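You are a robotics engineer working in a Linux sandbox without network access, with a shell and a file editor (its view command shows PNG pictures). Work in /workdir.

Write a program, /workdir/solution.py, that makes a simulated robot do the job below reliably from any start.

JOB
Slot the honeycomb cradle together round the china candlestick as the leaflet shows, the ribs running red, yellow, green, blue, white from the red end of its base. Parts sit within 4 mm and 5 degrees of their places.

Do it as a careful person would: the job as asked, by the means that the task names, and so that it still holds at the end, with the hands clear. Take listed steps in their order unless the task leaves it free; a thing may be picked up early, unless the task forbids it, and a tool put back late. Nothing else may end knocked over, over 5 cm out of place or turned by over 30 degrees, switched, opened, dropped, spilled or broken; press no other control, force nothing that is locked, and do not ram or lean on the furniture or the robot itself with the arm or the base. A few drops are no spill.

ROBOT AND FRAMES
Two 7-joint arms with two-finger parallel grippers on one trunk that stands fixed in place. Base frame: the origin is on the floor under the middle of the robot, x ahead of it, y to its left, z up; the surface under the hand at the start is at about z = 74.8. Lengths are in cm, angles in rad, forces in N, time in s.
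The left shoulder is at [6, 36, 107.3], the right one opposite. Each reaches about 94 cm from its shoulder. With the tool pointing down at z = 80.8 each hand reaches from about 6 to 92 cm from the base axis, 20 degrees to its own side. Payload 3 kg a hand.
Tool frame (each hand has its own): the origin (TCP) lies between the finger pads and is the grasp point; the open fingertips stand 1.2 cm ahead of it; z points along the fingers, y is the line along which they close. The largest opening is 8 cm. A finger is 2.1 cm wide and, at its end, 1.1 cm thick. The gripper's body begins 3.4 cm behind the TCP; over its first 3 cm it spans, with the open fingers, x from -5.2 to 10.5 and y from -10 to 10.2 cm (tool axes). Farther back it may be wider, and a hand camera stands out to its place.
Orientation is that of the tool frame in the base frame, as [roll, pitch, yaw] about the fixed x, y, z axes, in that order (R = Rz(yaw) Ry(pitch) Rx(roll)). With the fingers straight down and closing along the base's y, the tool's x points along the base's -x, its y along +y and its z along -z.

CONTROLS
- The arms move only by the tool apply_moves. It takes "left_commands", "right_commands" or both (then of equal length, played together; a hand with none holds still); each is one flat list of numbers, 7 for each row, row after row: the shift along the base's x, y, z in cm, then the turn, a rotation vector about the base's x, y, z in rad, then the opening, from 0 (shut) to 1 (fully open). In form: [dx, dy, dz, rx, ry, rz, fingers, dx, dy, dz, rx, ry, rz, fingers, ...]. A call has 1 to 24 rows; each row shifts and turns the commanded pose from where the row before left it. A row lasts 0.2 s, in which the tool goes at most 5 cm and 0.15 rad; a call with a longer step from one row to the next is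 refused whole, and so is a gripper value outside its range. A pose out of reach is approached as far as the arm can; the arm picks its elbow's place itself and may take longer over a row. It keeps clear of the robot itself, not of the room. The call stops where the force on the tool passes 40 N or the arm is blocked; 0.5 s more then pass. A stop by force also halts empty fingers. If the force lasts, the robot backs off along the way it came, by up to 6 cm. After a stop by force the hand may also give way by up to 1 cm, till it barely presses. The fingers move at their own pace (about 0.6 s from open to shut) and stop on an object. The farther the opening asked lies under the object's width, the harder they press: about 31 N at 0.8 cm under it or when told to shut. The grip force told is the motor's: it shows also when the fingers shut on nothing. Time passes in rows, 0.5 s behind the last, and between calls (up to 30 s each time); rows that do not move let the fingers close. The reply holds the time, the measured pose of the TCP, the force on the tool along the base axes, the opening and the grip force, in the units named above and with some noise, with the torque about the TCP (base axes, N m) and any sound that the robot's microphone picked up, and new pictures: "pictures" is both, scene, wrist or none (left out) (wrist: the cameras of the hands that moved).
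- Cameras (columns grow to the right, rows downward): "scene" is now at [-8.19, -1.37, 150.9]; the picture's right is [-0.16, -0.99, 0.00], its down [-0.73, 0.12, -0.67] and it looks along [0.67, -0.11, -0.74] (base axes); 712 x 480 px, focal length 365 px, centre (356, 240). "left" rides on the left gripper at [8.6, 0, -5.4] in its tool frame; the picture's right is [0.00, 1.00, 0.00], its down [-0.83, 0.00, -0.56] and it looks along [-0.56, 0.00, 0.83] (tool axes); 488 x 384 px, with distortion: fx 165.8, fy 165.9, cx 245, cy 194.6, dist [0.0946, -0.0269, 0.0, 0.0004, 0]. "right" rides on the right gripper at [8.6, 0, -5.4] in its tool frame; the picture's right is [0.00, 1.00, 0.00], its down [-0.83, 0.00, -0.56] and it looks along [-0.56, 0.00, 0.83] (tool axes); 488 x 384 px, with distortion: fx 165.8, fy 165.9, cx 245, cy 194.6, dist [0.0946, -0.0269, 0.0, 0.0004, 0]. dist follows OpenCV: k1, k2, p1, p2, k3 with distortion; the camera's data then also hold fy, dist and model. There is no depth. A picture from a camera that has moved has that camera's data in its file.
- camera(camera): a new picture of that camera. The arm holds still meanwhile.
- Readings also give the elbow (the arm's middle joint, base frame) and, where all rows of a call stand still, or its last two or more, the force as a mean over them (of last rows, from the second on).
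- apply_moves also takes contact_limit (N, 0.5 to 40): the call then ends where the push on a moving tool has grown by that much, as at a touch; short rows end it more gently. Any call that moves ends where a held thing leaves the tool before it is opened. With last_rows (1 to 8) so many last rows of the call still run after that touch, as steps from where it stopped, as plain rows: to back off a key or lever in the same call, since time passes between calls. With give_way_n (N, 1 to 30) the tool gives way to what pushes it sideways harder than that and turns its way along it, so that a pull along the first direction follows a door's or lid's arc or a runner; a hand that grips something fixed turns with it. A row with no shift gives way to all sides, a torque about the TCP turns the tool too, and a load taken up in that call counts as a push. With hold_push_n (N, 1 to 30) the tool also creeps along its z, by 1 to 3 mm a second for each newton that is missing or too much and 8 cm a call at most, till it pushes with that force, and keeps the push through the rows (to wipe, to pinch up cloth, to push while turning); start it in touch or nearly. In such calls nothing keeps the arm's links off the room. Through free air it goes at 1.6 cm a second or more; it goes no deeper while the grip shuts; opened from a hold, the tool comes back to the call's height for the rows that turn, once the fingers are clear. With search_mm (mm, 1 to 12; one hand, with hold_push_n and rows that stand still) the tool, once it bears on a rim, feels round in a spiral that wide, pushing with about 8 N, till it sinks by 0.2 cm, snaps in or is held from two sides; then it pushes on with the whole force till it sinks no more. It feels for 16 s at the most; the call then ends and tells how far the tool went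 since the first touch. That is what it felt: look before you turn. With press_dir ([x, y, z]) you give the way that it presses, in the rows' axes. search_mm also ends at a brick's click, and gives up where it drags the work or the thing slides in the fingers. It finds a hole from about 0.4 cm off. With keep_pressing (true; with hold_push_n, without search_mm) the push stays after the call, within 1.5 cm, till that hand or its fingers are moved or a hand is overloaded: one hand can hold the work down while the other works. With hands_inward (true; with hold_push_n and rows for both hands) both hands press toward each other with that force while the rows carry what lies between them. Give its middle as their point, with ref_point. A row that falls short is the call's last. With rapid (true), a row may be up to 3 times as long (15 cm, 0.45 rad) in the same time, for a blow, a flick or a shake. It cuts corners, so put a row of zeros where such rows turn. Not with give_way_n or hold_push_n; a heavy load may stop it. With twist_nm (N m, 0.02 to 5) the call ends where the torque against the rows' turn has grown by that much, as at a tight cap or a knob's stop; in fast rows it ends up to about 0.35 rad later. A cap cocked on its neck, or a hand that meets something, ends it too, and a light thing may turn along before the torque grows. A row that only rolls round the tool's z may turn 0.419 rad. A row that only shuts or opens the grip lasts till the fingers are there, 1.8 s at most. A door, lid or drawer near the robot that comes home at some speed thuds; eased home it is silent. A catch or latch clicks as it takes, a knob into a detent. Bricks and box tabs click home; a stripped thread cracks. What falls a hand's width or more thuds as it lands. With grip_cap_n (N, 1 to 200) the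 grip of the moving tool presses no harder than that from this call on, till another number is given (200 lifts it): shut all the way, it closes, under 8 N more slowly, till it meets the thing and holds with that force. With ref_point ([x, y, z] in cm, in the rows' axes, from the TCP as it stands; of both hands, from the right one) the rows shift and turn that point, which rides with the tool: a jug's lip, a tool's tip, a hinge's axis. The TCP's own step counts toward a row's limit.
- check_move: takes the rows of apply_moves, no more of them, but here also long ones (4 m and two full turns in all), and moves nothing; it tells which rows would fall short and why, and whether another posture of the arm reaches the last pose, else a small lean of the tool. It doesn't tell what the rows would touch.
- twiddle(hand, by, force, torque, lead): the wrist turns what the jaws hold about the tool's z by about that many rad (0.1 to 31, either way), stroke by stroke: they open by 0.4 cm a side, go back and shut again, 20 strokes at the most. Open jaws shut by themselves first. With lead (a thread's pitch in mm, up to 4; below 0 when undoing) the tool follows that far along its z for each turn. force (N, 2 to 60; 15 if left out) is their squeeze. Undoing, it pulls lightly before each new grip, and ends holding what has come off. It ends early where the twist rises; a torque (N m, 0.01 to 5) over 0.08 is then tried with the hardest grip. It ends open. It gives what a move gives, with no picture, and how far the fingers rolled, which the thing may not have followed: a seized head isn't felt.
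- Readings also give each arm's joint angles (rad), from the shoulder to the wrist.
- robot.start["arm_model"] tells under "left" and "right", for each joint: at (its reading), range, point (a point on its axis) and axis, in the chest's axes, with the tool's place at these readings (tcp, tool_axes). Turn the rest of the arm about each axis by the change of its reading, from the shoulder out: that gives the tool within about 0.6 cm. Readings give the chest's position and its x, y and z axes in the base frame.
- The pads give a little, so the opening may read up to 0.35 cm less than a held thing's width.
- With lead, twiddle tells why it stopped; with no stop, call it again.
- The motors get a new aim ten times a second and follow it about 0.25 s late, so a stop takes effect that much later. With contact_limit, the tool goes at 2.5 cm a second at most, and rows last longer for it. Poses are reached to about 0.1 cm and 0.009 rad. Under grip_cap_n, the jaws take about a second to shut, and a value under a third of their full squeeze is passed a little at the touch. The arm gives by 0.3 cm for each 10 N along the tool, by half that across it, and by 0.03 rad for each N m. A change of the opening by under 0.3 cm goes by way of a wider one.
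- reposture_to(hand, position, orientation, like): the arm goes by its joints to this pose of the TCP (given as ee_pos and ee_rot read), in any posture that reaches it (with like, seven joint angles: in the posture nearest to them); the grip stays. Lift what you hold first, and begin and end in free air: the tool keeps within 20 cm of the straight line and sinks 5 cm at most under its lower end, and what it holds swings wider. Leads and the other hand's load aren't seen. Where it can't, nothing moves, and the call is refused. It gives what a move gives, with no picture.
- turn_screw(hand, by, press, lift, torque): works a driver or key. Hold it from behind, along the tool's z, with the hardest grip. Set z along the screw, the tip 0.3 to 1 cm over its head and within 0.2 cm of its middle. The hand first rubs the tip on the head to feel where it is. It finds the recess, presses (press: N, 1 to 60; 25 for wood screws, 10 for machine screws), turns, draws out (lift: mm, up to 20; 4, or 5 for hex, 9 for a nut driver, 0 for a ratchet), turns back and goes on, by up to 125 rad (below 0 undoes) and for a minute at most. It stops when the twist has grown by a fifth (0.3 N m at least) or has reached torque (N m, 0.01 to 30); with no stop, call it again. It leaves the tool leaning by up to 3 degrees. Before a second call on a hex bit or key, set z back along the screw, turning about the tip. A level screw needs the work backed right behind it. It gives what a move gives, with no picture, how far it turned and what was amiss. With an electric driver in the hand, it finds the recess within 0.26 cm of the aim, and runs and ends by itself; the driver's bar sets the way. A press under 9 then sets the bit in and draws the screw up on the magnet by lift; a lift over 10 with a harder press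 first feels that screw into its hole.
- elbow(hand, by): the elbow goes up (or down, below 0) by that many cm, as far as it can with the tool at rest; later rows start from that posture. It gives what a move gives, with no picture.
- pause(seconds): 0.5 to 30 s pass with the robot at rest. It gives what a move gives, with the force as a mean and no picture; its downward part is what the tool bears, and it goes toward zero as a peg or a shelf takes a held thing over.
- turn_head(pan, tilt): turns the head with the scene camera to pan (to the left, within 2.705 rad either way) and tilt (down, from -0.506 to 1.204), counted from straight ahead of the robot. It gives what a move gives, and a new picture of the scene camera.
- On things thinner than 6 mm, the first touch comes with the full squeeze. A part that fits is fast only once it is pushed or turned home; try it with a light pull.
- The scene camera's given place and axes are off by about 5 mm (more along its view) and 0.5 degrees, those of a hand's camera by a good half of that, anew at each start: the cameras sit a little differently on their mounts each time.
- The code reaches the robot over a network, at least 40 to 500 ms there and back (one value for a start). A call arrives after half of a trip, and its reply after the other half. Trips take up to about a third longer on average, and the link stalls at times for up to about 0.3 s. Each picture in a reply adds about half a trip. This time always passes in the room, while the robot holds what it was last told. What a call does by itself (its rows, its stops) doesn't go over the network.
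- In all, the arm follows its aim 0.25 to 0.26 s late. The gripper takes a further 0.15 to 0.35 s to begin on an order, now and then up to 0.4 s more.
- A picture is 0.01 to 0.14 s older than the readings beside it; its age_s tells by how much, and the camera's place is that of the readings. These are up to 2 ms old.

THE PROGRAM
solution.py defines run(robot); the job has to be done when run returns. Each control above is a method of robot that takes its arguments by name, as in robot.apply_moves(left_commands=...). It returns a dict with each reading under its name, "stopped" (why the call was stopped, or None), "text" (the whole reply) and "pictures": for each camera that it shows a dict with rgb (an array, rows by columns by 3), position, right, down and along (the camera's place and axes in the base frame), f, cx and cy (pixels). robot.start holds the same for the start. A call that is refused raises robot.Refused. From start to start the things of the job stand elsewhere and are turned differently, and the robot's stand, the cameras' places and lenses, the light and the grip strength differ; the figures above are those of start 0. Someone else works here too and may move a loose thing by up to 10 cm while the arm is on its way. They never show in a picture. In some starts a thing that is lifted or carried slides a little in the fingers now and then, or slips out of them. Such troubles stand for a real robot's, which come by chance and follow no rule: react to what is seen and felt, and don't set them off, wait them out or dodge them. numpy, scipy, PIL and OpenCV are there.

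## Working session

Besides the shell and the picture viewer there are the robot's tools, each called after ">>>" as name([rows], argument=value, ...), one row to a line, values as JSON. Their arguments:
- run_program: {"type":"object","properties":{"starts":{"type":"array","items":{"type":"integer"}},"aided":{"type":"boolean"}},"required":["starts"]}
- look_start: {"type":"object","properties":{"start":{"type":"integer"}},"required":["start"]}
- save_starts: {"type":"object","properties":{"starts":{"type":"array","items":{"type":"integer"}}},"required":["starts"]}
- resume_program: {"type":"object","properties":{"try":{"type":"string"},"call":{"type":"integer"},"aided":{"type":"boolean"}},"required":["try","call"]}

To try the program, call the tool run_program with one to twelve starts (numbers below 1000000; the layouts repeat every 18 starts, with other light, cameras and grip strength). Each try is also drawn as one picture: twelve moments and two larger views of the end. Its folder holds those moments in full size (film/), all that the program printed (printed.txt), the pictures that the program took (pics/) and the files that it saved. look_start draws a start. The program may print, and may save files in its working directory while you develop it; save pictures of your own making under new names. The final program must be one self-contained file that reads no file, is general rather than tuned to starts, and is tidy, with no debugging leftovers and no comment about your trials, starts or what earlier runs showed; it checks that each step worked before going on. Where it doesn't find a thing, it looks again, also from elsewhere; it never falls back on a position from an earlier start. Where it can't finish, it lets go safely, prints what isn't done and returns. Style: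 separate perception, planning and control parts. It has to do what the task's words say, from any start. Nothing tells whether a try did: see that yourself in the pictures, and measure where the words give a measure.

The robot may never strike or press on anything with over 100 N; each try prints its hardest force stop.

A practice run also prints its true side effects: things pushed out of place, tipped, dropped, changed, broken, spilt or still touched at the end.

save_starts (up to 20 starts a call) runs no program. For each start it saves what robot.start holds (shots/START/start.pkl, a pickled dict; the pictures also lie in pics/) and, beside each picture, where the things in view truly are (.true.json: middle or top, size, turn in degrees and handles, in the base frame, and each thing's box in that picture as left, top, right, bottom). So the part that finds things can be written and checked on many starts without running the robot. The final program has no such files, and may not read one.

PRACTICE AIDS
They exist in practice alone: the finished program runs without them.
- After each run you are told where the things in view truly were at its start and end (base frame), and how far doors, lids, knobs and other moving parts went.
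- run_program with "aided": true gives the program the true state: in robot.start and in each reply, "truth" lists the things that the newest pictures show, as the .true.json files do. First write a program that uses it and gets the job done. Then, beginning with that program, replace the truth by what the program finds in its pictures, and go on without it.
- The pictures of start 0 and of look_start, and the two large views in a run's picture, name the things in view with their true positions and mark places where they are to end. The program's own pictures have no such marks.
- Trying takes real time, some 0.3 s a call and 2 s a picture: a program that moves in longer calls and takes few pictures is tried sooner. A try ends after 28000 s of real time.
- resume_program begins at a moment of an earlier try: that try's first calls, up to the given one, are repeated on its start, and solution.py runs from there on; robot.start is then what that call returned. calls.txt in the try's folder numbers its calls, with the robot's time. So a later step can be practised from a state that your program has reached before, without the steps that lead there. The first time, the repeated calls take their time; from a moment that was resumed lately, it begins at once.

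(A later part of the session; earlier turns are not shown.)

```bash
cd /workdir && cat dev/inject_swing.py; for s in 93 99; do echo == $s; wc runs/026_start$s/dev.txt; cat runs/026_start$s/dev.txt | cut -c1-200 | head -120; done
```

```text
INJECTION='''
_rng=np.random.default_rng(); _done=set(); _state={}
def _provoke(self,part,plan):
    A=plan.hand; B=OTHER[A]; arms=self.arms; back=arms.pose(A)
    g=plan.grasp; s=np.sign(g[0,3]); half,h=BOARD[part.kind]; opts=[]; angle=_rng.uniform(24,36)
    for yaw in range(0,360,10):
        P=shift(46,0,106-g[2,3])@turn('z',yaw); a=P@g
        tip=P@shift(-s*(half-1.3),0,h+1.2+0.9)
        for flip in (0,180):
            b=tip@turn('y',-s*25)@turn('z',flip)@DOWN
            if b[2,0]<0 and all(reachable(x,y) and bend(x,y)>0.25 for x,y in ((A,a),(B,b),(B,raised(b,-8)))):
                opts.append(((wrist_centre(A,a)-wrist_centre(B,b))[1]*SIDE[A],a,b,P))
    if not opts: print('   NO PROVOKE'); return False
    _,a,b,P=max(opts,key=lambda o:o[0])
    up=raised(back,max(0,104-back[2,3]))
    arms.move(A,[pulled_in(A,up),a]); self.parked.discard(B)
    arms.move(B,[shift(0,-SIDE[A]*8,5)@b,raised(b,2),b],opening=0.0)
    piv=P@shift(*g[:3,3]); lever=abs(g[0,3])+half-1.3
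    arc=[make_pose((piv@turn('y',-s*t)@inverse(piv)@b)[:3,3],b[:3,:3]) for t in np.linspace(0,angle+np.degrees(0.7/lever),6)[1:]]
    ok=arms.move(B,arc,1.5); print('   PROVOKED',part.name,round(angle),ok)
    arms.move(B,[shift(*(-s*7*P[:3,0]))@raised(arc[-1],4)]); self.park(B)
    for k in range(2):
        arms.move(A,[pulled_in(A,shift(*_rng.uniform(-6,6,2),0)@up)]); has_swung(part,g,self.view(A))
    arms.move(A,[pulled_in(A,up),back]); return True
_plain=Job.hangs_true
def _hangs(self,part,plan):
    if held_off_centre(plan.grasp) and part not in _done and self.holds(plan.hand,part):
        _done.add(part); _plain(self,part,plan)
        if _provoke(self,part,plan): _plain(self,part,plan); return False
    _plain(self,part,plan); return self.holds(plan.hand,part)
Job.hangs_true=_hangs
'''
== 93
  337  9732 49518 runs/026_start93/dev.txt
  #1 2.7 l locate_base n10 [37.12, 43.99, 116.87] F [-1.3, 0.0, 0.1] [0.0, -0.03, 0.0] w 8.02 0.0 q [-0.  -0.8 -0.2  2.5 -0.1  1.4 -0.1] 
  #2 5.3 r locate_base n10 [36.58, -43.82, 117.01] F [0.0, 0.2, 0.2] [-0.02, 0.01, -0.01] w 7.99 0.0 q [ 0.  -0.8 -0.2  2.5 -0.1  1.4 -0.1] 
  #5 9.6 l park n4 [37.05, 45.36, 117.04] F [0.15, 0.27, 0.45] [-0.01, -0.04, 0.01] w 8.02 0.0 q [-0.  -0.8 -0.2  2.5 -0.1  1.4 -0.2] 
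  #7 13.7 r locate_base n16 [63.77, -1.75, 93.8] F [0.46, 0.44, -0.14] [0.01, -0.01, 0.04] w 7.99 0.1 q [0.3 0.8 0.2 1.3 0.4 1.5 0.8] 
   located base true off [ 0.1  0.5 -0. ] yaw -90.0 -90.0 tilt 0 !!!
  #10 18.1 r survey n9 [63.09, -28.26, 89.02] F [0.3, -0.73, -0.18] [0.01, 0.01, -0.01] w 7.99 0.1 q [0.1 0.5 0.  1.8 0.  1.2 0.1] 
  #13 20.6 r survey n6 [62.44, -22.17, 94.15] F [0.06, 0.39, 0.74] [0.0, -0.02, -0.01] w 7.99 0.0 q [ 0.2  0.3  0.1  2.1 -0.   0.8  0.3] 
  #16 23.4 r survey n7 [72.05, -10.04, 94.94] F [0.4, 0.19, 0.24] [0.0, -0.03, 0.0] w 7.99 0.1 q [ 0.2  0.6  0.2  1.5 -0.1  1.  -0.1] 
  #19 26.6 r survey n9 [59.17, 3.44, 91.48] F [-0.15, 0.09, -0.16] [-0.03, -0.02, 0.06] w 7.99 0.0 q [ 0.4  0.6  0.3  1.6 -0.3  1.1 -0.4] 
  #22 29.8 r survey n9 [56.14, -19.39, 87.87] F [0.02, -0.36, 0.02] [-0.01, -0.01, 0.0] w 7.99 0.1 q [ 0.2  0.3  0.2  2.2 -0.5  0.9 -0.8] 
  #25 32.9 r survey n9 [63.62, -20.09, 91.08] F [0.25, -0.1, 0.13] [0.0, -0.03, -0.02] w 7.99 0.0 q [ 0.1  0.3  0.2  2.1 -0.7  0.6 -1.5] 
  #28 36.1 r survey n9 [71.5, -28.14, 92.35] F [0.33, 0.0, -0.11] [0.03, 0.03, -0.02] w 7.99 0.0 q [-0.3  0.4  0.4  2.  -0.6  0.4 -2.6] 
  #31 38.7 r survey n6 [67.92, -16.88, 91.84] F [-0.28, 0.46, -0.28] [-0.01, 0.01, 0.01] w 7.99 0.1 q [-0.1  0.4  0.4  2.1 -0.7  0.4 -2.3] 
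  #34 41.5 r survey n7 [67.94, -0.86, 92.18] F [-0.13, 0.43, 0.16] [0.05, 0.03, 0.01] w 7.99 0.0 q [ 0.2  0.6  0.4  1.7 -0.7  0.7 -1.9] 
  #37 44.3 r survey n7 [54.7, -1.98, 89.37] F [-0.83, -0.06, -0.34] [-0.03, 0.0, -0.02] w 7.99 0.1 q [ 0.2  0.4  0.4  2.1 -0.5  0.7 -1.6] 
  #40 50.3 r park n22 [36.71, -43.79, 116.96] F [-0.17, -0.1, 0.25] [-0.01, 0.01, 0.0] w 7.99 0.0 q [-0.4 -0.8  0.1  2.5  0.1  1.4 -0.3] 
  #42 55.8 l survey n23 [62.76, 27.89, 88.93] F [0.31, 0.3, -0.43] [0.01, -0.01, 0.01] w 8.02 0.0 q [ 0.   0.5  0.1  1.8 -0.   1.2  0.1] 
  #45 58.5 l survey n6 [62.5, 22.22, 93.98] F [0.25, -0.54, -0.04] [-0.03, 0.0, -0.04] w 8.02 0.1 q [ 0.1  0.3  0.1  2.1 -0.1  0.8  0.3] 
  #48 61.3 l survey n7 [72.4, 9.89, 94.98] F [0.56, -0.51, 0.0] [0.0, -0.01, -0.01] w 8.02 0.1 q [ 0.2  0.6  0.2  1.5 -0.2  1.  -0.1] 
  #51 64.6 l survey n9 [59.2, -3.44, 91.36] F [-0.37, -0.4, 0.01] [0.02, 0.02, 0.01] w 8.02 0.1 q [ 0.4  0.6  0.4  1.6 -0.3  1.1 -0.4] 
  #54 67.7 l survey n9 [56.12, 19.53, 88.49] F [-0.19, 0.2, 0.02] [0.01, 0.02, 0.01] w 8.02 0.0 q [ 0.2  0.3  0.3  2.2 -0.6  0.9 -0.8] 
  #57 70.9 l survey n9 [63.52, 20.07, 90.92] F [0.25, -0.07, -0.17] [0.01, 0.02, 0.03] w 8.02 0.1 q [ 0.   0.3  0.3  2.1 -0.8  0.7 -1.5] 
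  #60 74.1 l survey n9 [71.51, 28.0, 91.96] F [-0.1, -0.18, -0.07] [-0.02, 0.03, 0.03] w 8.02 0.0 q [-0.4  0.5  0.5  2.  -0.6  0.4 -2.5] 
  #63 76.6 l survey n6 [68.54, 17.18, 92.03] F [-0.02, -0.34, -0.01] [0.0, -0.01, 0.0] w 8.02 0.1 q [-0.2  0.4  0.4  2.  -0.7  0.4 -2.3] 
  #66 79.4 l survey n7 [67.17, 0.35, 92.17] F [0.13, -0.67, -0.3] [0.01, -0.02, 0.01] w 8.02 0.0 q [ 0.2  0.6  0.4  1.8 -0.8  0.7 -1.9] 
  #69 82.0 l survey n6 [54.88, 2.24, 89.25] F [-0.71, 0.64, -0.45] [0.03, 0.01, 0.0] w 8.02 0.0 q [ 0.2  0.4  0.5  2.1 -0.5  0.7 -1.6] 
lowerness [-77. -45. -40. -31. -17.  23.  36.  37.  47.  72.]
949 1023 foot [ 81.39 -12.43  74.05] normal [ 0.86  0.07 -0.5 ] span 35.92565830120378 ends [80.13  2.48 74.05] [ 83.15 -33.32  74.05]
   survey base true off [-0.03 -0.04 -0.05] yaw -90.0 -90.0 tilt 0 
   survey side wall true off [-0.06 -0.07  0.08] yaw -90.0 90.1 tilt 0 
   survey side wall true off [-0.01 -0.04  0.01] yaw -90.0 90.0 tilt 0 
   survey red lower rib true off [ 0.01 -0.05 -0.03] yaw 0.0 0.1 tilt 0 
   survey yellow lower rib true off [ 0.01 -0.06  0.09] yaw 0.0 0.1 tilt 0 
   survey green lower rib true off [-0.02 -0.04 -0.04] yaw 0.0 0.2 tilt 0 
   survey blue lower rib true off [ 0.   -0.08 -0.02] yaw 0.0 0.1 tilt 0 
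   survey white lower rib true off [-0.02 -0.06 -0.04] yaw 0.0 0.1 tilt 0 
   survey candlestick true off [-0.01  0.03 -0.01] yaw -9.0 -90.0 tilt 90 
   survey red upper rib true off [-0.04 -0.03 -0.02] yaw 0.0 0.0 tilt 0 
   survey yellow upper rib true off [ 0.01 -0.    0.03] yaw 0.0 -0.1 tilt 0 
   survey green upper rib true off [-0.03 -0.01 -0.04] yaw 0.0 -0.1 tilt 0 
   survey blue upper rib true off [-0.04 -0.01 -0.  ] yaw 0.0 -0.1 tilt 0 
   survey white upper rib true off [-0.01 -0.03 -0.01] yaw 0.0 -0.1 tilt 0 
   survey top rail true off [ 0.   -0.03  0.02] yaw -174.0 5.5 tilt 0 
   survey top rail true off [-0.01 -0.05  0.06] yaw 74.0 74.6 tilt 0 
   mounts [array([ 8.62,  0.02, -5.39]), array([ 9.14,  0.21, -6.08])]
===== fit ['side wall']
   plan left at [2.25 0.   8.95] z [-0.  0. -1.] yaw -90 -90 lean [ 0.   -0.09] [ 0.29 -0.03] cost 4.4 stretch 61.2 49.2 bend 0.81 0.61
  #73 115.9 l look_closely n12 [79.51, 21.52, 88.77] F [0.33, 0.38, 0.29] [-0.01, 0.01, 0.0] w 8.02 0.0 q [ 0.3  1.   0.1  1.  -0.6  1.4 -1. ] 
  #76 118.3 l look_closely n5 [71.4, 21.18, 88.64] F [-0.81, -0.04, -0.19] [-0.01, -0.04, 0.02] w 8.02 0.0 q [ 0.3  0.7  0.1  1.5 -0.6  1.2 -0.9] 
   remeasure 0.19 0
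   prepared side wall true off [-0.01  0.    0.12] yaw -90.0 90.1 tilt 0 
  #79 123.4 l pick_up n8 [75.63, 28.69, 86.69] F [0.0, 0.4, -0.1] [0.0, 0.02, 0.0] w 1.87 0.1 q [-0.1  0.7  0.3  1.6 -0.2  0.9 -1.3] 
  #80 124.7 l pick_up n3 [75.53, 28.63, 86.57] F [-0.14, 0.63, 0.18] [-0.03, -0.05, -0.06] w 1.87 0.0 q [-0.1  0.7  0.3  1.6 -0.2  0.9 -1.3] 
  #81 126.2 l pick_up n4 [75.53, 28.74, 86.51] F [0.01, -0.21, -0.2] [0.01, -0.01, -0.03] w 1.87 0.1 q [-0.1  0.7  0.3  1.6 -0.2  0.9 -1.3] 
   still 0.05
  #84 129.4 l pick_up n8 [75.25, 28.71, 83.59] F [-0.1, -0.1, 0.0] [0.0, -0.02, 0.02] w 1.87 0.1 q [-0.1  0.8  0.3  1.6 -0.2  0.8 -1.3] 
  #85 131.1 l pick_up n3 [75.25, 28.73, 83.59] F [0.18, -0.06, 0.06] [-0.02, -0.02, 0.02] w 0.92 42.4 q [-0.1  0.8  0.3  1.6 -0.2  0.8 -1.3] 
  #86 133.1 l pick_up n6 [75.51, 28.76, 86.2] F [-0.2, 0.2, 0.2] [-0.02, -0.01, -0.03] w 0.92 42.0 q [-0.1  0.7  0.3  1.6 -0.2  0.9 -1.3] 
  #88 137.6 l deliver n16 [53.34, 3.02, 93.31] F [0.2, 0.2, 0.2] [0.0, 0.02, -0.02] w 0.91 42.4 q [ 0.2  0.3  0.5  2.1 -0.2  0.8 -0.8] 
  #89 138.9 l deliver n3 [53.35, 2.64, 88.5] F [-0.1, -0.3, -0.5] [0.0, -0.04, -0.04] w 0.91 42.8 q [ 0.2  0.4  0.4  2.1 -0.3  0.7 -0.8] 
  #90 140.2 l deliver n3 [53.23, 2.82, 88.4] F [0.17, 0.3, -0.16] [0.0, -0.01, 0.02] w 0.91 41.8 q [ 0.2  0.4  0.4  2.1 -0.2  0.7 -0.8] 
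  #91 141.7 l deliver n4 [53.51, 2.7, 88.43] F [0.26, -0.22, -0.37] [0.01, 0.01, -0.02] w 0.91 41.9 q [ 0.2  0.4  0.4  2.1 -0.3  0.7 -0.8] 
  #92 143.8 l lower n11 [53.51, 2.64, 86.69] F [-0.1, -1.1, -0.1] [-0.1, 0.01, 0.02] w 0.91 41.2 q [ 0.2  0.4  0.4  2.1 -0.3  0.7 -0.8] stopped in row 7 (left hand): the force on the tool changed by a
  #93 145.6 l lower n6 [53.26, 2.84, 85.1] F [1.4, -0.3, 2.6] [-0.05, -0.05, -0.04] w 0.91 41.7 q [ 0.2  0.5  0.4  2.1 -0.3  0.6 -0.8] 
  #94 147.1 l let_go n3 [53.26, 2.9, 84.91] F [0.18, -0.18, 0.88] [0.01, -0.02, -0.01] w 1.8 0.1 q [ 0.2  0.5  0.4  2.1 -0.3  0.6 -0.8] 
  #95 148.6 l let_go n4 [53.22, 2.88, 88.94] F [-0.9, 0.3, 0.1] [0.03, -0.01, 0.02] w 1.8 0.0 q [ 0.2  0.4  0.4  2.1 -0.2  0.7 -0.8] 
  #97 152.2 l look_closely n8 [57.47, -4.92, 90.47] F [0.27, -0.01, 0.55] [-0.01, 0.03, 0.01] w 8.02 0.1 q [ 0.6  0.8  0.3  1.3 -0.6  1.6 -0.6] 
  #100 154.6 l look_closely n5 [49.2, -4.95, 90.45] F [-0.84, 0.39, 0.03] [-0.01, -0.01, 0.03] w 8.02 0.0 q [ 0.6  0.6  0.3  1.6 -0.5  1.5 -0.4] 
   seat side wall [-0.07 -0.05 -0.25] [ 0.14 -0.19 -0.08] 0.24
   RESULT side wall true off [-0.05  0.07 -0.07] yaw -90.0 -90.0 tilt 0 
===== fit ['side wall']
   plan left at [2.25 0.   8.4 ] z [-0.  0. -1.] yaw -90 -90 lean [ 0.   -0.04] [ 0.29 -0.03] cost 3.1 stretch 64.3 57.6 bend 0.89 0.76
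  #104 164.4 l look_closely n13 [79.99, 21.92, 88.33] F [0.81, 0.21, -0.02] [0.01, -0.02, -0.03] w 8.02 0.1 q [ 0.2  0.8  0.1  1.4 -0.9  1.  -1.3] 
  #107 166.8 l look_closely n5 [71.6, 22.19, 88.88] F [-0.82, 0.15, -0.1] [-0.04, -0.03, -0.02] w 8.02 0.1 q [ 0.2  0.6  0.1  1.8 -0.9  0.9 -1.2] 
   remeasure 0.21 0
   prepared side wall true off [ 0.01 -0.04  0.14] yaw -90.0 90.1 tilt 0 
  #110 171.9 l pick_up n9 [78.4, 28.78, 85.83] F [0.18, -0.18, -0.26] [-0.05, 0.0, 0.03] w 1.92 0.0 q [-0.1  0.8  0.3  1.4 -0.3  0.9 -1.3] 
  #111 173.2 l pick_up n3 [78.7, 28.7, 86.01] F [0.23, 0.35, 0.25] [0.0, 0.02, 0.02] w 1.92 0.0 q [-0.1  0.8  0.3  1.4 -0.3  1.  -1.3] 
  #112 174.4 l pick_up n3 [78.69, 28.79, 86.06] F [0.0, 0.01, 0.2] [0.0, 0.04, -0.01] w 1.92 0.1 q [-0.1  0.8  0.3  1.4 -0.3  1.  -1.3] 
   still 0.13
  #115 177.8 l pick_up n8 [78.69, 28.91, 83.08] F [-0.2, 0.1, -0.4] [0.06, 0.01, 0.0] w 1.92 0.0 q [-0.1  0.9  0.3  1.4 -0.3  0.9 -1.3] 
  #116 179.5 l pick_up n3 [78.68, 28.92, 83.08] F [-0.04, 0.05, 0.12] [0.01, -0.01, 0.04] w 0.92 41.8 q [-0.1  0.9  0.3  1.4 -0.3  0.9 -1.3] 
  #117 181.4 l pick_up n6 [78.53, 28.78, 85.56] F [0.2, -0.1, 0.0] [0.01, 0.0, -0.01] w 0.92 41.6 q [-0.1  0.8  0.3  1.4 -0.3  0.9 -1.3] 
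  #119 185.7 l deliver n15 [63.5, 2.68, 93.62] F [0.5, -0.4, 0.0] [0.02, -0.01, -0.01] w 0.92 42.2 q [ 0.2  0.5  0.4  1.7 -0.3  0.9 -0.9] 
  #120 187.0 l deliver n3 [63.4, 2.73, 87.64] F [0.1, -1.1, 0.0] [0.01, 0.01, -0.03] w 0.92 41.8 q [ 0.2  0.6  0.4  1.8 -0.3  0.8 -0.9] 
  #121 188.5 l deliver n4 [63.28, 2.87, 87.72] F [0.03, -0.09, -0.1] [0.03, -0.03, -0.02] w 0.92 41.9 q [ 0.2  0.6  0.4  1.8 -0.3  0.8 -0.9] 
  #122 190.0 l deliver n4 [63.44, 2.87, 87.85] F [0.09, -0.12, -0.03] [0.04, -0.03, -0.03] w 0.92 42.1 q [ 0.2  0.6  0.4  1.7 -0.3  0.8 -0.9] 
  #123 192.8 l lower n11 [63.34, 2.75, 84.6] F [0.4, 1.9, 2.6] [-0.27, 0.01, -0.05] w 0.92 42.2 q [ 0.2  0.7  0.4  1.8 -0.3  0.8 -0.9] 
  #124 194.5 l let_go n3 [63.31, 2.71, 84.46] F [-0.09, 0.45, 0.71] [-0.02, 0.0, -0.01] w 1.8 0.1 q [ 0.2  0.7  0.4  1.7 -0.3  0.8 -0.8] 
  #125 196.0 l let_go n4 [63.32, 2.89, 88.48] F [-0.5, 0.3, 0.2] [0.02, -0.01, 0.03] w 1.8 0.0 q [ 0.2  0.6  0.4  1.8 -0.3  0.8 -0.9] 
  #127 199.5 l look_closely n9 [64.83, -4.14, 90.12] F [0.32, -0.03, -0.12] [-0.01, -0.02, -0.02] w 7.95 0.0 q [ 0.6  0.8  0.2  1.4 -0.8  1.3 -1. ] 
  #130 201.9 l look_closely n5 [56.0, -4.41, 90.44] F [-0.97, 0.29, 0.19] [0.0, 0.0, -0.01] w 7.95 0.0 q [ 0.6  0.6  0.3  1.7 -0.8  1.2 -0.8] 
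   seat side wall [ 0.22 -0.08 -0.17] [ 0.   -0.17 -0.15] 0.23
   RESULT side wall true off [-0.05 -0.14 -0.02] yaw -90.0 -90.0 tilt 0 
===== fit ['red lower rib']
   plan left at [7.25 0.   4.9 ] z [-0.47  0.   -0.88] yaw 0 0 lean [0.02 0.  ] [ 0.29 -0.03] cost 8.2 stretch 60.7 66.5 bend 1.25 1.41
  #134 211.3 l look_closely n24 [56.39, 12.84, 90.29] F [-0.1, -0.1, -0.5] [0.0, 0.0, 0.02] w 7.95 0.0 q [0.2 0.5 0.1 1.9 0.4 1.3 0.6] 
  #135 213.2 l look_closely n6 [61.01, 24.67, 84.01] F [0.53, 0.49, -0.43] [0.05, 0.04, 0.04] w 7.95 0.0 q [ 0.1  0.6 -0.   1.7  0.4  1.3  0.4] 
  #138 215.9 l look_closely n7 [61.8, 30.75, 84.96] F [0.25, 0.45, 0.08] [0.02, 0.01, -0.02] w 7.95 0.1 q [ 0.1  0.7 -0.   1.6  0.1  1.4  0.1] 
   remeasure 0.22 0
   prepared red lower rib true off [ 0.01 -0.04 -0.05] yaw 0.0 0.1 tilt 0 
  #141 219.3 l pick_up n5 [63.71, 25.72, 82.61] F [-0.8, 0.3, 0.2] [-0.05, -0.02, 0.01] w 1.99 0.0 q [0.1 0.7 0.  1.6 0.1 1.3 0.1] 
  #142 220.6 l pick_up n3 [63.81, 25.77, 82.77] F [0.19, -0.25, 0.33] [-0.03, 0.0, 0.0] w 1.99 0.1 q [0.1 0.7 0.  1.6 0.1 1.3 0.1] 
  #143 221.9 l pick_up n3 [63.69, 25.82, 82.68] F [-0.03, 0.04, -0.19] [0.02, -0.03, 0.02] w 1.99 0.1 q [0.1 0.7 0.  1.6 0.1 1.3 0.1] 
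   still 0.27
  #146 225.3 l pick_up n8 [63.9, 25.87, 79.72] F [-0.1, 0.0, 0.5] [-0.01, -0.01, -0.01] w 1.99 0.0 q [0.1 0.8 0.  1.6 0.1 1.2 0.1] 
  #147 227.0 l pick_up n3 [63.9, 25.87, 79.71] F [-0.1, -0.12, 0.15] [0.03, -0.02, 0.03] w 0.92 42.0 q [0.1 0.8 0.  1.6 0.1 1.2 0.1] 
  #148 228.9 l pick_up n6 [63.73, 25.76, 82.21] F [0.0, -0.1, -0.5] [0.01, 0.02, 0.02] w 0.92 41.8 q [0.1 0.7 0.  1.6 0.1 1.3 0.1] 
  #150 233.0 l deliver n13 [65.64, 9.56, 98.37] F [0.3, -0.8, 0.8] [0.02, -0.01, -0.02] w 0.92 42.6 q [0.3 0.7 0.1 1.2 0.1 1.7 0.4] 
   hang red lower rib true off [-0.17 -0.06 -0.04] yaw 0.0 -0.0 tilt 1 
   hang 21.3 14.1
  #152 236.6 l deliver n12 [48.41, 6.62, 106.02] F [0.2, -0.1, -0.1] [-0.01, 0.0, 0.0] w 0.92 42.0 q [ 0.4 -0.1  0.1  2.3  0.6  1.   1.4] 
  #153 240.1 r deliver n14 [44.02, -5.73, 108.18] F [0.2, 0.9, -0.1] [-0.01, -0.02, -0.01] w 0.02 32.6 q [ 0.4 -0.4  0.3  2.5  0.5  0.7 -1. ] 
  #154 243.0 r deliver n11 [44.18, -4.91, 100.22] F [-0.5, -0.7, 4.2] [0.05, -0.02, 0.02] w 0.02 32.3 q [ 0.4 -0.2  0.3  2.6  0.7  0.4 -1.1] 
   PROVOKED red lower rib 32 True
  #155 244.3 r deliver n3 [41.89, -11.16, 103.84] F [0.3, -1.1, 0.9] [0.03, 0.0, -0.01] w 0.02 32.5 q [ 0.4 -0.4  0.2  2.7  0.6  0.6 -1.1] 
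  #157 248.3 r park n13 [36.7, -43.27, 117.32] F [-0.55, -0.76, 0.07] [0.03, 0.01, -0.03] w 8.01 0.2 q [-0.4 -0.8  0.1  2.5  0.1  1.4 -0.3] 
  #158 251.0 l deliver n10 [63.91, 8.23, 103.97] F [-0.5, -0.1, -0.3] [0.03, 0.02, -0.02] w 0.92 42.0 q [0.3 0.7 0.1 1.1 0.1 1.8 0.4] 
   hang red lower rib true off [ 1.95 -0.01 -3.4 ] yaw 0.0 0.2 tilt 31 !!!
   hang 14.9 29.6
== 99
  165  4502 23060 runs/026_start99/dev.txt
  #1 2.8 l locate_base n11 [36.93, 44.16, 116.93] F [0.0, -0.9, -0.4] [0.02, 0.0, 0.0] w 7.97 0.1 q [-0.  -0.8 -0.2  2.5 -0.1  1.4 -0.1] 
  #2 5.5 r locate_base n10 [36.98, -43.97, 116.87] F [-0.3, -0.4, -0.4] [-0.02, -0.05, 0.03] w 7.99 0.1 q [-0.  -0.8 -0.2  2.5 -0.1  1.4 -0.1] 
  #5 9.4 l park n4 [37.03, 40.03, 117.21] F [0.19, -0.78, 0.32] [0.0, -0.03, -0.01] w 7.97 0.1 q [ 0.  -0.8 -0.1  2.5 -0.1  1.4 -0.1] 
  #7 13.2 r locate_base n15 [71.26, -15.59, 94.15] F [0.35, 0.63, 0.14] [-0.01, 0.01, -0.01] w 7.99 0.1 q [0.1 0.7 0.1 1.4 0.5 1.3 1. ] 
   located base true off [ 0.1  0.3 -0. ] yaw -90.0 -90.0 tilt 0 !!!
  #10 17.8 r survey n11 [72.74, -37.75, 89.17] F [0.3, -0.54, -0.03] [0.01, -0.02, 0.0] w 7.99 0.0 q [-0.   0.8  0.   1.2 -0.   1.5 -0. ] 
  #13 20.3 r survey n6 [72.43, -31.71, 93.91] F [0.1, 0.17, 0.04] [0.0, -0.05, 0.0] w 7.99 0.1 q [ 0.   0.5  0.   1.7 -0.   0.9  0.1] 
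  #16 22.8 r survey n7 [82.02, -19.73, 94.7] F [0.29, 0.34, 0.32] [0.02, -0.03, -0.03] w 7.99 0.1 q [ 0.1  0.9  0.1  1.  -0.1  1.3 -0.3] 
  #19 25.8 r survey n9 [69.51, -6.52, 91.62] F [-0.23, 0.41, 0.0] [0.01, 0.0, -0.02] w 7.99 0.2 q [ 0.3  0.7  0.2  1.4 -0.3  1.2 -0.6] 
  #22 28.8 r survey n9 [66.16, -29.14, 87.99] F [-0.16, -0.57, -0.26] [-0.01, 0.03, -0.01] w 7.99 0.1 q [ 0.1  0.5  0.1  1.9 -0.6  0.9 -1. ] 
  #25 31.8 r survey n9 [73.45, -30.1, 91.07] F [0.18, -0.11, 0.22] [0.02, 0.0, -0.01] w 7.99 0.1 q [-0.1  0.5  0.2  1.9 -0.7  0.7 -1.7] 
  #28 34.2 r survey n6 [82.8, -34.71, 91.21] F [0.59, -0.41, 0.31] [0.01, -0.03, -0.02] w 7.99 0.1 q [-0.1  0.7  0.1  1.6 -0.9  0.5 -1.9] 
  #31 37.0 r survey n8 [78.54, -26.74, 91.89] F [-0.01, 0.22, 0.07] [0.01, -0.04, 0.0] w 7.99 0.1 q [-0.3  0.7  0.5  1.7 -0.7  0.5 -2.6] 
  #34 39.7 r survey n7 [77.32, -10.44, 91.96] F [-0.12, 0.54, -0.06] [0.02, -0.03, 0.0] w 7.99 0.0 q [ 0.   0.7  0.4  1.6 -0.7  0.7 -2.1] 
  #37 42.2 r survey n6 [64.67, -11.94, 89.62] F [-1.16, -0.25, -0.01] [0.02, 0.03, -0.02] w 7.99 0.0 q [-0.   0.5  0.5  2.  -0.5  0.7 -1.8] 
  #40 47.9 r park n22 [37.05, -53.76, 116.96] F [-0.53, 0.09, 0.32] [-0.02, 0.01, 0.0] w 7.99 0.0 q [-0.6 -0.6  0.1  2.4  0.1  1.4 -0.6] 
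  #42 53.3 l survey n23 [72.86, 17.78, 88.99] F [-0.01, 0.24, -0.78] [-0.02, 0.02, 0.04] w 7.97 0.2 q [ 0.1  0.9  0.2  1.1 -0.1  1.5  0.3] 
  #45 55.9 l survey n6 [72.59, 12.27, 93.89] F [0.26, -0.11, 0.37] [0.01, -0.03, -0.01] w 7.97 0.1 q [ 0.2  0.6  0.2  1.5 -0.1  1.   0.4] 
  #48 62.0 l survey n24 [78.8, 0.53, 93.28] F [0.3, -0.6, -0.5] [-0.01, -0.02, 0.01] w 7.97 0.0 q [ 0.2  1.   0.6  1.  -0.6  1.1 -2.4] 
  #49 63.0 l survey n2 [78.78, 0.47, 93.35] F [0.09, -0.01, -0.03] [0.04, 0.0, -0.01] w 7.97 0.0 q [ 0.2  1.   0.6  1.  -0.6  1.1 -2.4] 
  #52 67.6 l survey n17 [68.44, -10.11, 92.98] F [-0.26, -0.06, 0.26] [0.04, 0.04, 0.02] w 7.97 0.1 q [ 0.4  1.   0.4  1.  -0.4  1.2 -0.4] 
  #55 70.4 l survey n8 [66.17, 9.41, 87.99] F [0.19, 0.76, -0.9] [0.0, -0.02, 0.01] w 7.97 0.0 q [ 0.2  0.7  0.3  1.6 -0.6  1.2 -0.8] 
  #58 73.3 l survey n9 [73.41, 10.37, 91.04] F [0.24, 0.06, 0.15] [0.02, 0.01, -0.01] w 7.97 0.1 q [ 0.1  0.7  0.4  1.6 -0.8  0.9 -1.5] 
  #61 75.7 l survey n6 [82.94, 15.16, 91.18] F [0.75, -0.06, -0.03] [0.02, -0.06, -0.01] w 7.97 0.0 q [ 0.1  0.8  0.3  1.4 -1.   0.8 -1.7] 
  #64 78.5 l survey n8 [78.34, 7.28, 92.07] F [-0.14, -0.17, 0.2] [0.0, -0.01, -0.04] w 7.97 0.0 q [-0.   0.8  0.6  1.5 -0.8  0.7 -2.3] 
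  #67 81.0 l survey n6 [77.98, -5.88, 92.16] F [0.13, -0.31, 0.25] [0.03, -0.03, -0.04] w 7.97 0.1 q [ 0.1  1.   0.7  1.1 -0.8  0.8 -2.6] 
  #70 84.2 l survey n10 [64.6, -7.62, 89.22] F [-0.33, 0.05, -0.31] [-0.02, -0.02, 0.01] w 7.97 0.1 q [ 0.2  0.8  0.6  1.4 -0.7  1.  -1.6] 
lowerness [-83. -51. -41. -32. -27.  15.  26.  26.  35.  80.]
1046 1101 foot [ 90.5  -21.5   74.01] normal [ 0.87 -0.02 -0.5 ] span 36.89880982343099 ends [90.83 -5.31 74.01] [ 90.08 -42.2   74.01]
   survey base true off [-0.03 -0.03 -0.01] yaw -90.0 -90.0 tilt 0 
   survey side wall true off [-0.09 -0.06  0.13] yaw -90.0 90.2 tilt 0 
   survey side wall true off [-0.04 -0.    0.09] yaw -90.0 89.9 tilt 0 
   survey red lower rib true off [-0.   -0.08  0.07] yaw 0.0 0.2 tilt 0 
   survey yellow lower rib true off [-0.04  0.03  0.03] yaw 0.0 -0.2 tilt 0 
   survey green lower rib true off [-0.03 -0.09  0.04] yaw 0.0 0.2 tilt 0 
   survey blue lower rib true off [-0.03 -0.06  0.06] yaw 0.0 0.0 tilt 0 
   survey white lower rib true off [-0.07 -0.02 -0.  ] yaw 0.0 -0.2 tilt 0 
   survey candlestick true off [0.   0.02 0.03] yaw -9.0 -90.0 tilt 90 
   survey red upper rib true off [-0.01 -0.04  0.11] yaw 0.0 -0.2 tilt 0 
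   survey yellow upper rib true off [ 0.01 -0.    0.11] yaw 0.0 -0.0 tilt 0 
   survey green upper rib true off [-0.03 -0.03  0.07] yaw 0.0 -0.1 tilt 0 
   survey blue upper rib true off [-0.02 -0.05  0.11] yaw 0.0 -0.2 tilt 0 
   survey white upper rib true off [ 0.   -0.03  0.18] yaw 0.0 -0.0 tilt 0 
   survey top rail true off [-0.14 -0.03 -0.08] yaw -90.0 90.1 tilt 0 
   survey top rail true off [-0.08 -0.02  0.19] yaw -90.0 90.0 tilt 0 
   mounts [array([ 8.94,  0.12, -5.81]), array([ 8.63,  0.23, -5.  ])]
===== fit ['side wall']
   plan left at [2.25 0.   8.95] z [-0.  0. -1.] yaw -90 -90 lean [-4.  -0.1] [ 0.36 -0.03] cost 6.2 stretch 70.7 63.2 bend 1.07 0.89
  #74 117.5 l look_closely n10 [84.96, 13.98, 88.59] F [0.41, 0.45, -0.04] [0.01, -0.04, 0.0] w 7.97 0.0 q [ 0.1  1.   0.3  1.2 -1.   0.8 -1.7] 
  #77 119.8 l look_closely n6 [75.96, 13.8, 88.74] F [-0.58, 0.33, 0.14] [0.03, 0.03, -0.01] w 7.97 0.1 q [ 0.1  0.7  0.3  1.7 -1.1  0.7 -1.5] 
   remeasure 0.15 0
   prepared side wall true off [-0.07 -0.07  0.23] yaw -90.0 90.0 tilt 0 
  #80 125.8 l pick_up n12 [84.93, 18.81, 87.15] F [0.2, 0.09, 0.19] [0.0, 0.02, -0.01] w 3.34 0.1 q [ 0.   1.1  0.4  0.9 -0.4  1.1 -1.2] 
   still 0.03
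  #83 128.2 l pick_up n5 [85.0, 18.77, 92.06] F [-0.5, -0.4, -0.2] [0.01, 0.01, -0.02] w 3.34 0.1 q [ 0.   1.1  0.4  0.9 -0.4  1.2 -1.2] 
  #85 134.6 l park n24 [58.21, 12.95, 116.86] F [-0.4, -0.1, 1.3] [0.06, -0.01, -0.03] w 8.01 0.2 q [ 0.1  0.   0.3  1.8 -0.   1.3  0.4] 
  #86 137.2 l park n10 [36.92, 39.94, 117.13] F [-0.5, 0.79, 0.28] [0.0, 0.05, 0.01] w 8.01 0.0 q [-0.1 -0.8 -0.   2.5 -0.   1.4 -0.1] 
   FAILED pick_up
   plan left at [2.25 0.   8.95] z [-0.  0. -1.] yaw -90 -90 lean [-6.98 -0.01] [ 0.36 -0.03] cost 6.0 stretch 69.3 63.2 bend 0.93 0.89
  #89 146.6 l look_closely n23 [85.05, 14.04, 88.45] F [0.32, -0.58, 0.02] [-0.02, 0.02, 0.02] w 8.01 0.0 q [ 0.3  0.9  0.1  1.2 -0.8  0.7 -1.8] 
  #92 148.7 l look_closely n5 [76.05, 13.92, 88.66] F [-0.84, 0.19, -0.1] [0.02, 0.0, -0.01] w 8.01 0.0 q [ 0.3  0.7  0.1  1.7 -0.9  0.6 -1.5] 
   remeasure 0.15 0
   prepared side wall true off [-0.1  -0.08  0.28] yaw -90.0 90.0 tilt 0 !!!
  #95 153.9 l pick_up n12 [84.39, 18.95, 87.24] F [0.1, -0.23, -0.15] [-0.02, 0.01, 0.0] w 4.13 0.0 q [ 0.1  1.   0.2  1.  -0.2  1.  -1.3] 
  #96 155.3 l pick_up n4 [84.43, 18.83, 87.46] F [0.01, 0.46, 0.08] [-0.03, -0.04, 0.01] w 4.13 0.0 q [ 0.1  1.   0.2  1.  -0.2  1.  -1.3] 
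  #97 156.8 l pick_up n4 [84.53, 18.86, 87.46] F [-0.23, -0.05, -0.15] [0.02, 0.02, 0.02] w 4.13 0.0 q [ 0.1  1.   0.2  1.  -0.2  1.  -1.3] 
   still 0.09
  #100 160.2 l pick_up n10 [84.57, 18.81, 83.45] F [-0.7, 0.1, 0.1] [-0.01, -0.01, 0.02] w 4.13 0.2 q [ 0.1  1.1  0.2  1.  -0.2  0.9 -1.2] 
  #101 161.9 l pick_up n3 [84.56, 18.82, 83.42] F [0.03, 0.13, 0.18] [-0.02, 0.01, 0.02] w 0.92 43.6 q [ 0.1  1.1  0.2  1.  -0.2  0.9 -1.2] 
  #102 163.7 l pick_up n6 [84.37, 18.84, 85.85] F [0.1, 0.3, -0.1] [-0.02, -0.02, 0.0] w 0.92 44.0 q [ 0.1  1.   0.2  1.  -0.2  1.  -1.2] 
  #104 168.1 l deliver n16 [63.39, -7.21, 93.38] F [-0.4, 0.3, -0.1] [-0.02, 0.0, 0.0] w 0.92 44.1 q [ 0.4  0.7  0.3  1.4 -0.2  1.1 -0.8] 
  #105 169.3 l deliver n3 [63.43, -7.21, 88.37] F [0.0, 0.1, 0.0] [-0.02, -0.01, 0.03] w 0.92 43.7 q [ 0.4  0.8  0.3  1.5 -0.3  1.  -0.8] 
  #106 170.5 l deliver n3 [63.44, -7.19, 88.37] F [0.15, 0.14, -0.31] [0.01, 0.01, -0.02] w 0.92 43.7 q [ 0.4  0.8  0.3  1.5 -0.2  1.  -0.8] 
  #107 171.8 l deliver n3 [63.35, -7.18, 88.46] F [0.18, -0.39, -0.1] [-0.04, -0.01, 0.01] w 0.92 43.5 q [ 0.4  0.8  0.3  1.5 -0.2  1.  -0.8] 
  #108 174.1 l lower n11 [63.39, -7.29, 85.96] F [-0.1, -0.1, 0.3] [0.02, 0.0, 0.0] w 0.92 43.9 q [ 0.4  0.8  0.3  1.5 -0.3  0.9 -0.8] stopped in row 8 (left hand): the force on the tool changed by as
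  #109 175.5 l lower n4 [63.33, -7.22, 84.99] F [0.1, -0.3, 0.2] [-0.06, 0.02, 0.0] w 0.92 43.7 q [ 0.4  0.8  0.3  1.5 -0.3  0.9 -0.8] 
  #110 177.3 l let_go n3 [63.35, -7.2, 85.0] F [-0.12, -0.04, 0.05] [-0.01, -0.03, -0.01] w 1.81 0.0 q [ 0.4  0.8  0.3  1.5 -0.3  0.9 -0.8] 
  #111 178.8 l let_go n4 [63.38, -7.3, 89.11] F [-0.3, 0.3, 0.3] [0.01, 0.06, -0.02] w 1.81 0.1 q [ 0.4  0.8  0.3  1.5 -0.2  1.  -0.8] 
  #113 182.9 l look_closely n12 [62.67, -12.17, 90.21] F [0.14, -0.51, -0.29] [0.02, 0.0, -0.02] w 7.99 0.0 q [ 0.7  0.8  0.2  1.4 -0.9  1.  -1.3] 
  #116 185.2 l look_closely n6 [53.59, -12.07, 90.32] F [-0.42, 0.14, 0.07] [0.01, -0.01, 0.0] w 7.99 0.1 q [ 0.7  0.6  0.2  1.7 -0.9  1.  -1.1] 
   seat side wall [ 0.04 -0.09 -0.29] [-0.04  0.14 -0.05] 0.2
   RESULT side wall true off [-0.06 -0.03 -0.04] yaw -90.0 -90.0 tilt 0 
===== fit ['side wall']
   plan left at [6.75 0.   8.4 ] z [-0.  0. -1.] yaw -90 -90 lean [-9.95  0.06] [ 0.36 -0.03] cost 7.0 stretch 70.2 69.1 bend 0.91 1.08
  #120 192.6 l look_closely n13 [87.92, 13.74, 88.47] F [0.56, 0.06, -0.23] [0.01, -0.02, 0.03] w 7.99 0.0 q [ 0.2  1.1  0.1  1.  -0.8  0.8 -1.8] 
  #123 194.8 l look_closely n5 [79.02, 13.83, 88.72] F [-1.29, 0.04, -0.56] [0.0, 0.0, 0.0] w 7.99 0.1 q [ 0.3  0.7  0.1  1.5 -0.9  0.6 -1.6] 
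   remeasure 0.17 0
   prepared side wall true off [-0.11 -0.07  0.23] yaw -90.0 90.0 tilt 0 
  #126 199.9 l pick_up n12 [87.42, 23.34, 86.91] F [-0.16, 0.33, 0.2] [-0.04, 0.01, -0.01] w 4.8 0.1 q [ 0.   1.1  0.2  0.9 -0.3  1.  -1.3] 
  #127 201.3 l pick_up n4 [87.29, 23.35, 87.31] F [-0.3, -0.05, 0.34] [0.0, -0.01, 0.04] w 4.8 0.0 q [ 0.   1.1  0.2  0.9 -0.3  1.  -1.3] 
   still 0.08
  #130 205.3 l pick_up n11 [87.36, 23.36, 82.87] F [0.3, -0.2, -0.9] [0.01, 0.01, 0.0] w 4.8 0.1 q [ 0.1  1.2  0.2  0.9 -0.3  1.  -1.3] 
  #131 206.9 l pick_up n3 [87.36, 23.36, 82.88] F [0.01, 0.01, -0.02] [-0.01, 0.01, 0.01] w 0.92 44.6 q [ 0.1  1.2  0.2  0.9 -0.3  1.  -1.3] 
  #132 208.8 l pick_up n6 [87.08, 23.32, 85.42] F [0.3, -0.2, 0.0] [0.02, -0.02, 0.0] w 0.92 43.9 q [ 0.   1.1  0.2  0.9 -0.3  1.  -1.3] 
  #134 213.6 l deliver n16 [73.42, -2.89, 100.27] F [0.5, 0.3, -0.4] [-0.01, 0.01, -0.02] w 0.92 44.1 q [ 0.4  0.9  0.3  0.9 -0.2  1.4 -1. ] 
   hang side wall true off [ 0.03 -0.06  0.24] yaw -90.0 89.8 tilt 0 
   hang 22.7 6.3
  #136 216.7 l deliver n9 [46.01, 6.89, 105.99] F [-0.2, -0.1, -0.2] [0.02, -0.01, 0.01] w 0.92 44.5 q [ 0.2 -0.2  0.4  2.3  0.1  1.  -1. ] 
  #137 220.5 r deliver n16 [45.97, -12.01, 108.86] F [0.4, 0.5, -0.1] [0.06, 0.01, -0.05] w 0.01 34.2 q [ 0.2 -0.4  0.2  2.4  0.6  0.9 -1.5] 
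  #138 223.3 r deliver n11 [46.04, -11.01, 99.52] F [-0.4, -0.1, 4.1] [0.09, 0.05, 0.03] w 0.01 34.0 q [ 0.3 -0.2  0.2  2.5  0.7  0.7 -1.6] 
   PROVOKED side wall 27 True
  #139 224.7 r deliver n3 [46.11, -18.03, 103.22] F [0.5, 0.0, -0.5] [-0.01, -0.03, -0.04] w 0.01 34.7 q [ 0.2 -0.3  0.1  2.6  0.6  0.9 -1.7] 
  #141 229.3 r park n15 [36.85, -53.43, 117.06] F [-0.5, -0.47, 0.35] [-0.01, 0.0, -0.03] w 7.98 0.1 q [-0.7 -0.7  0.1  2.4  0.1  1.4 -0.6] 
  #142 231.5 l deliver n8 [73.35, 0.02, 104.06] F [0.1, -0.7, 0.8] [0.02, -0.02, -0.03] w 0.91 43.8 q [ 0.3  0.8  0.3  0.9 -0.2  1.4 -1. ] 
   hang side wall true off [-0.02  2.22 -2.45] yaw -90.0 89.9 tilt 25 !!!
   hang 10.7 12.6
   SWUNG
  #144 233.2 l deliver n3 [69.4, -3.69, 104.07] F [-0.7, 0.2, 0.0] [0.02, -0.02, -0.02] w 0.91 44.3 q [ 0.4  0.7  0.3  1.1 -0.2  1.3 -0.9] 
   hang side wall true off [ 0.03  2.23 -2.46] yaw -90.0 89.9 tilt 25 !!!
   hang 9.7 12.2
   SWUNG
  #146 234.8 l deliver n3 [73.35, -2.79, 100.27] F [-1.2, 0.2, -0.4] [0.02, 0.0, 0.01] w 0.91 44.2 q [ 0.4  0.9  0.3  0.9 -0.2  1.4 -1. ] 
   hang side wall true off [-0.03  2.23 -2.46] yaw -90.0 89.9 tilt 25 !!!
   hang 12.2 13.9
   SWUNG
  #149 240.0 l put_back n12 [85.42, 23.47, 100.19] F [0.5, -0.5, -0.2] [-0.02, -0.03, -0.05] w 0.91 43.6 q [ 0.   0.9  0.2  1.  -0.2  1.1 -1.3] 
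  #150 241.4 l put_back n4 [85.45, 23.19, 93.6] F [-0.3, -0.5, 0.5] [0.01, 0.04, 0.02] w 0.91 44.3 q [ 0.   0.9  0.2  1.1 -0.2  1.  -1.3] 
  #151 242.8 l put_back n4 [85.59, 23.38, 93.73] F [0.23, -0.14, -0.12] [0.02, 0.0, 0.01] w 0.91 43.9 q [ 0.   0.9  0.2  1.1 -0.2  1.  -1.3] 
  #152 244.2 l put_back n4 [85.6, 23.27, 93.71] F [-0.21, 0.2, 0.26] [-0.01, -0.03, -0.02] w 0.91 44.4 q [ 0.   0.9  0.2  1.1 -0.2  1.  -1.3] 
  #153 247.1 l lower n24 [86.12, 23.18, 90.55] F [-1.9, 0.0, 0.6] [-0.14, -0.02, 0.02] w 0.91 43.9 q [ 0.   1.   0.2  1.  -0.2  1.  -1.3] stopped in row 11 (left hand): the force on the tool changed b
```

```bash
cd /workdir && diff <(cat dev/src_v13/*.py) <(cat src/*.py)
```

```text
266,270d265
<     @property
<     def sag(self):
<         """How far it may swing down between the finger pads."""
<         return 25.0 if self.kind == "stick" else 6.0
< 
293a289,299
> def hanging(grasp, swing, slide=0.0):
>     """A held part's pose in the tool's frame when its longer end has swung down between the pads, and it has slid."""
>     pivot, way = shift(*grasp[:3, 3]), 1 if grasp[0, 3] < 0 else -1
>     return inverse(grasp) @ pivot @ shift(z=-slide) @ turn("y", way * swing) @ inverse(pivot)
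> 
> 
> def held_off_centre(grasp):
>     """Whether a part that slips in this grasp swings down, rather than drops out."""
>     return abs(grasp[0, 3]) > 4.0
> 
> 
766a773,785
> def has_swung(part, grasp, view):
>     """Whether a hand's own view shows the board that it holds swung far down between the pads."""
>     def fit(swing, slide):
>         trial = replace(part, pose=view.tool @ hanging(grasp, swing, slide))
>         slide_to_fit([trial], [view], [], (0.0, 0.12, 0.0, 0.0, 0.0, 0.01))
>         return evidence(trial, [view], [])[0]
> 
>     little, far = (max(fit(swing, slide) for swing in swings for slide in (-0.2, 0.5, 1.2))
>                    for swings in ((0, 4, 8, 12), (20, 25, 30, 35, 40)))
>     if DEBUG: print('   hang', round(little, 1), round(far, 1))
>     return far > little
> 
> 
967,969c986,990
< def route(hand, start, end, bench, opening, load=None, grasp=None):
<     """Waypoints up from start, across and down to end that keep the hand and its load clear, or None."""
<     obstacles = bench.obstacles(without=load)
---
> def route(hand, start, end, bench, opening, load=(), without=None):
>     """Waypoints up from start, across and down to end that keep the hand clear, or None.
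> 
>     load lists the parts that must stay clear with it, with their poses in the tool's frame."""
>     obstacles = bench.obstacles(without)
972,973c993
<         sags = [turn("y", sag) @ inverse(grasp) for sag in (-load.sag, load.sag)] if load else []
<         held = [load.solid(pose @ sag) for pose in poses for sag in sags]
---
>         held = [part.solid(pose @ part.pose) for pose in poses for part in load]
981c1001
<     for rise, hub, straighten in itertools.product((8, 11, 14, 17, 20, 23, 27), hubs, (False, True)):
---
>     for rise, hub, straighten in itertools.product((8, 11, 14, 17, 20, 22, 24, 27, 30), hubs, (False, True)):
997a1018,1028
> def carrying_route(part, plan, start, end, bench):
>     """A route for a held part that leaves it as much room to swing down in the fingers as the arm allows, or None."""
>     least = (-25, 25) if part.kind == "stick" else (-6, 6)
>     for swings in ((0, 35), (0, 25), least) if held_off_centre(plan.grasp) else (least,):
>         load = [replace(part, pose=hanging(plan.grasp, swing)) for swing in swings]
>         way = route(plan.hand, start, end, bench, plan.opening, load, part)
>         if way:
>             return way
>     return None
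> 
> 
1302,1305c1333,1335
<     def travel(self, hand, pose, opening=None, load=None, grasp=None):
<         """Takes a hand to a pose by a clear route, and tells whether it got there."""
<         widest = max(self.arms.width(hand), opening or 0.0)
<         way = route(hand, self.arms.pose(hand), pose, self.bench, widest, load, grasp)
---
>     def travel(self, hand, pose, opening):
>         """Takes an empty hand to a pose by a clear route, and tells whether it got there."""
>         way = route(hand, self.arms.pose(hand), pose, self.bench, max(self.arms.width(hand), opening))
1309c1339
<         return self.arms.move(hand, way, 4.5 if load is None else 3.0, opening)
---
>         return self.arms.move(hand, way, opening=opening)
1326c1356
<     def go(self, hand, pose, opening=None):
---
>     def go(self, hand, pose, opening):
1332,1333c1362,1363
<     def view(self, hand):
<         return View(self.arms.picture(hand), self.arms.pose(hand), self.arms.width(hand), self.mounts.get(hand))
---
>     def view(self, hand, opening=8.0):
>         return View(self.arms.picture(hand), self.arms.pose(hand), opening, self.mounts.get(hand))
1423,1424c1453
<         hover = plan.hover(self.touch(part, plan).entry)
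<         way = route(plan.hand, plan.lifted, hover, self.bench, plan.opening, part, plan.grasp)
---
>         way = carrying_route(part, plan, plan.lifted, plan.hover(self.touch(part, plan).entry), self.bench)
1447c1476
<                 and support_near(part, self.view(hand), self.bench.placed(part)) > least_support):
---
>                 and support_near(part, self.view(hand, plan.opening), self.bench.placed(part)) > least_support):
1489,1492c1518,1526
<     def set_down(self, part, plan):
<         """Takes the held part to its goal and tells whether it is down there."""
<         hand, hover = plan.hand, plan.hover(self.touch(part, plan).entry)
<         if not (self.travel(hand, hover, None, part, plan.grasp) and self.holds(hand, part)):
---
>     def hangs_true(self, part, plan):
>         return self.holds(plan.hand, part) and not (
>             held_off_centre(plan.grasp) and has_swung(part, plan.grasp, self.view(plan.hand)))
> 
>     def set_down(self, part, plan, hover, anyhow=False):
>         """Takes the held part over its goal and, if it hangs as it should, lets it down.  Tells if it is down there."""
>         arms, hand = self.arms, plan.hand
>         way = carrying_route(part, plan, arms.pose(hand), hover, self.bench)
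>         if not (way and arms.can_follow(hand, way)):
1494c1528,1531
<         self.arms.align(hand, hover)
---
>         for leg in (way[:-1], way[-1:]):
>             if not (arms.move(hand, leg, 3.0) and (self.holds(hand, part) if anyhow else self.hangs_true(part, plan))):
>                 return False
>         arms.align(hand, hover)
1498c1535,1543
<         self.arms.feel(hand, hover, 20.0, 0.6)
---
>         arms.feel(hand, hover, 20.0, 0.6)
>         return False
> 
>     def put_back(self, part, plan):
>         """Stands the held part where it was, from so high up that an end which hangs low is righted on the way."""
>         for goal in (levelled(plan.source), plan.source):
>             hover = goal @ shift(z=11.0) @ plan.grasp
>             if self.holds(plan.hand, part) and self.set_down(part, replace(plan, goal=goal), hover, anyhow=True):
>                 return True
1503c1548
<         if self.set_down(part, plan):
---
>         if self.set_down(part, plan, plan.hover(self.touch(part, plan).entry)):
1505,1507c1550,1551
<         for goal in (levelled(plan.source), plan.source):
<             if self.holds(plan.hand, part) and self.set_down(part, replace(plan, goal=goal)):
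<                 return False
---
>         if self.put_back(part, plan):
>             return False
```

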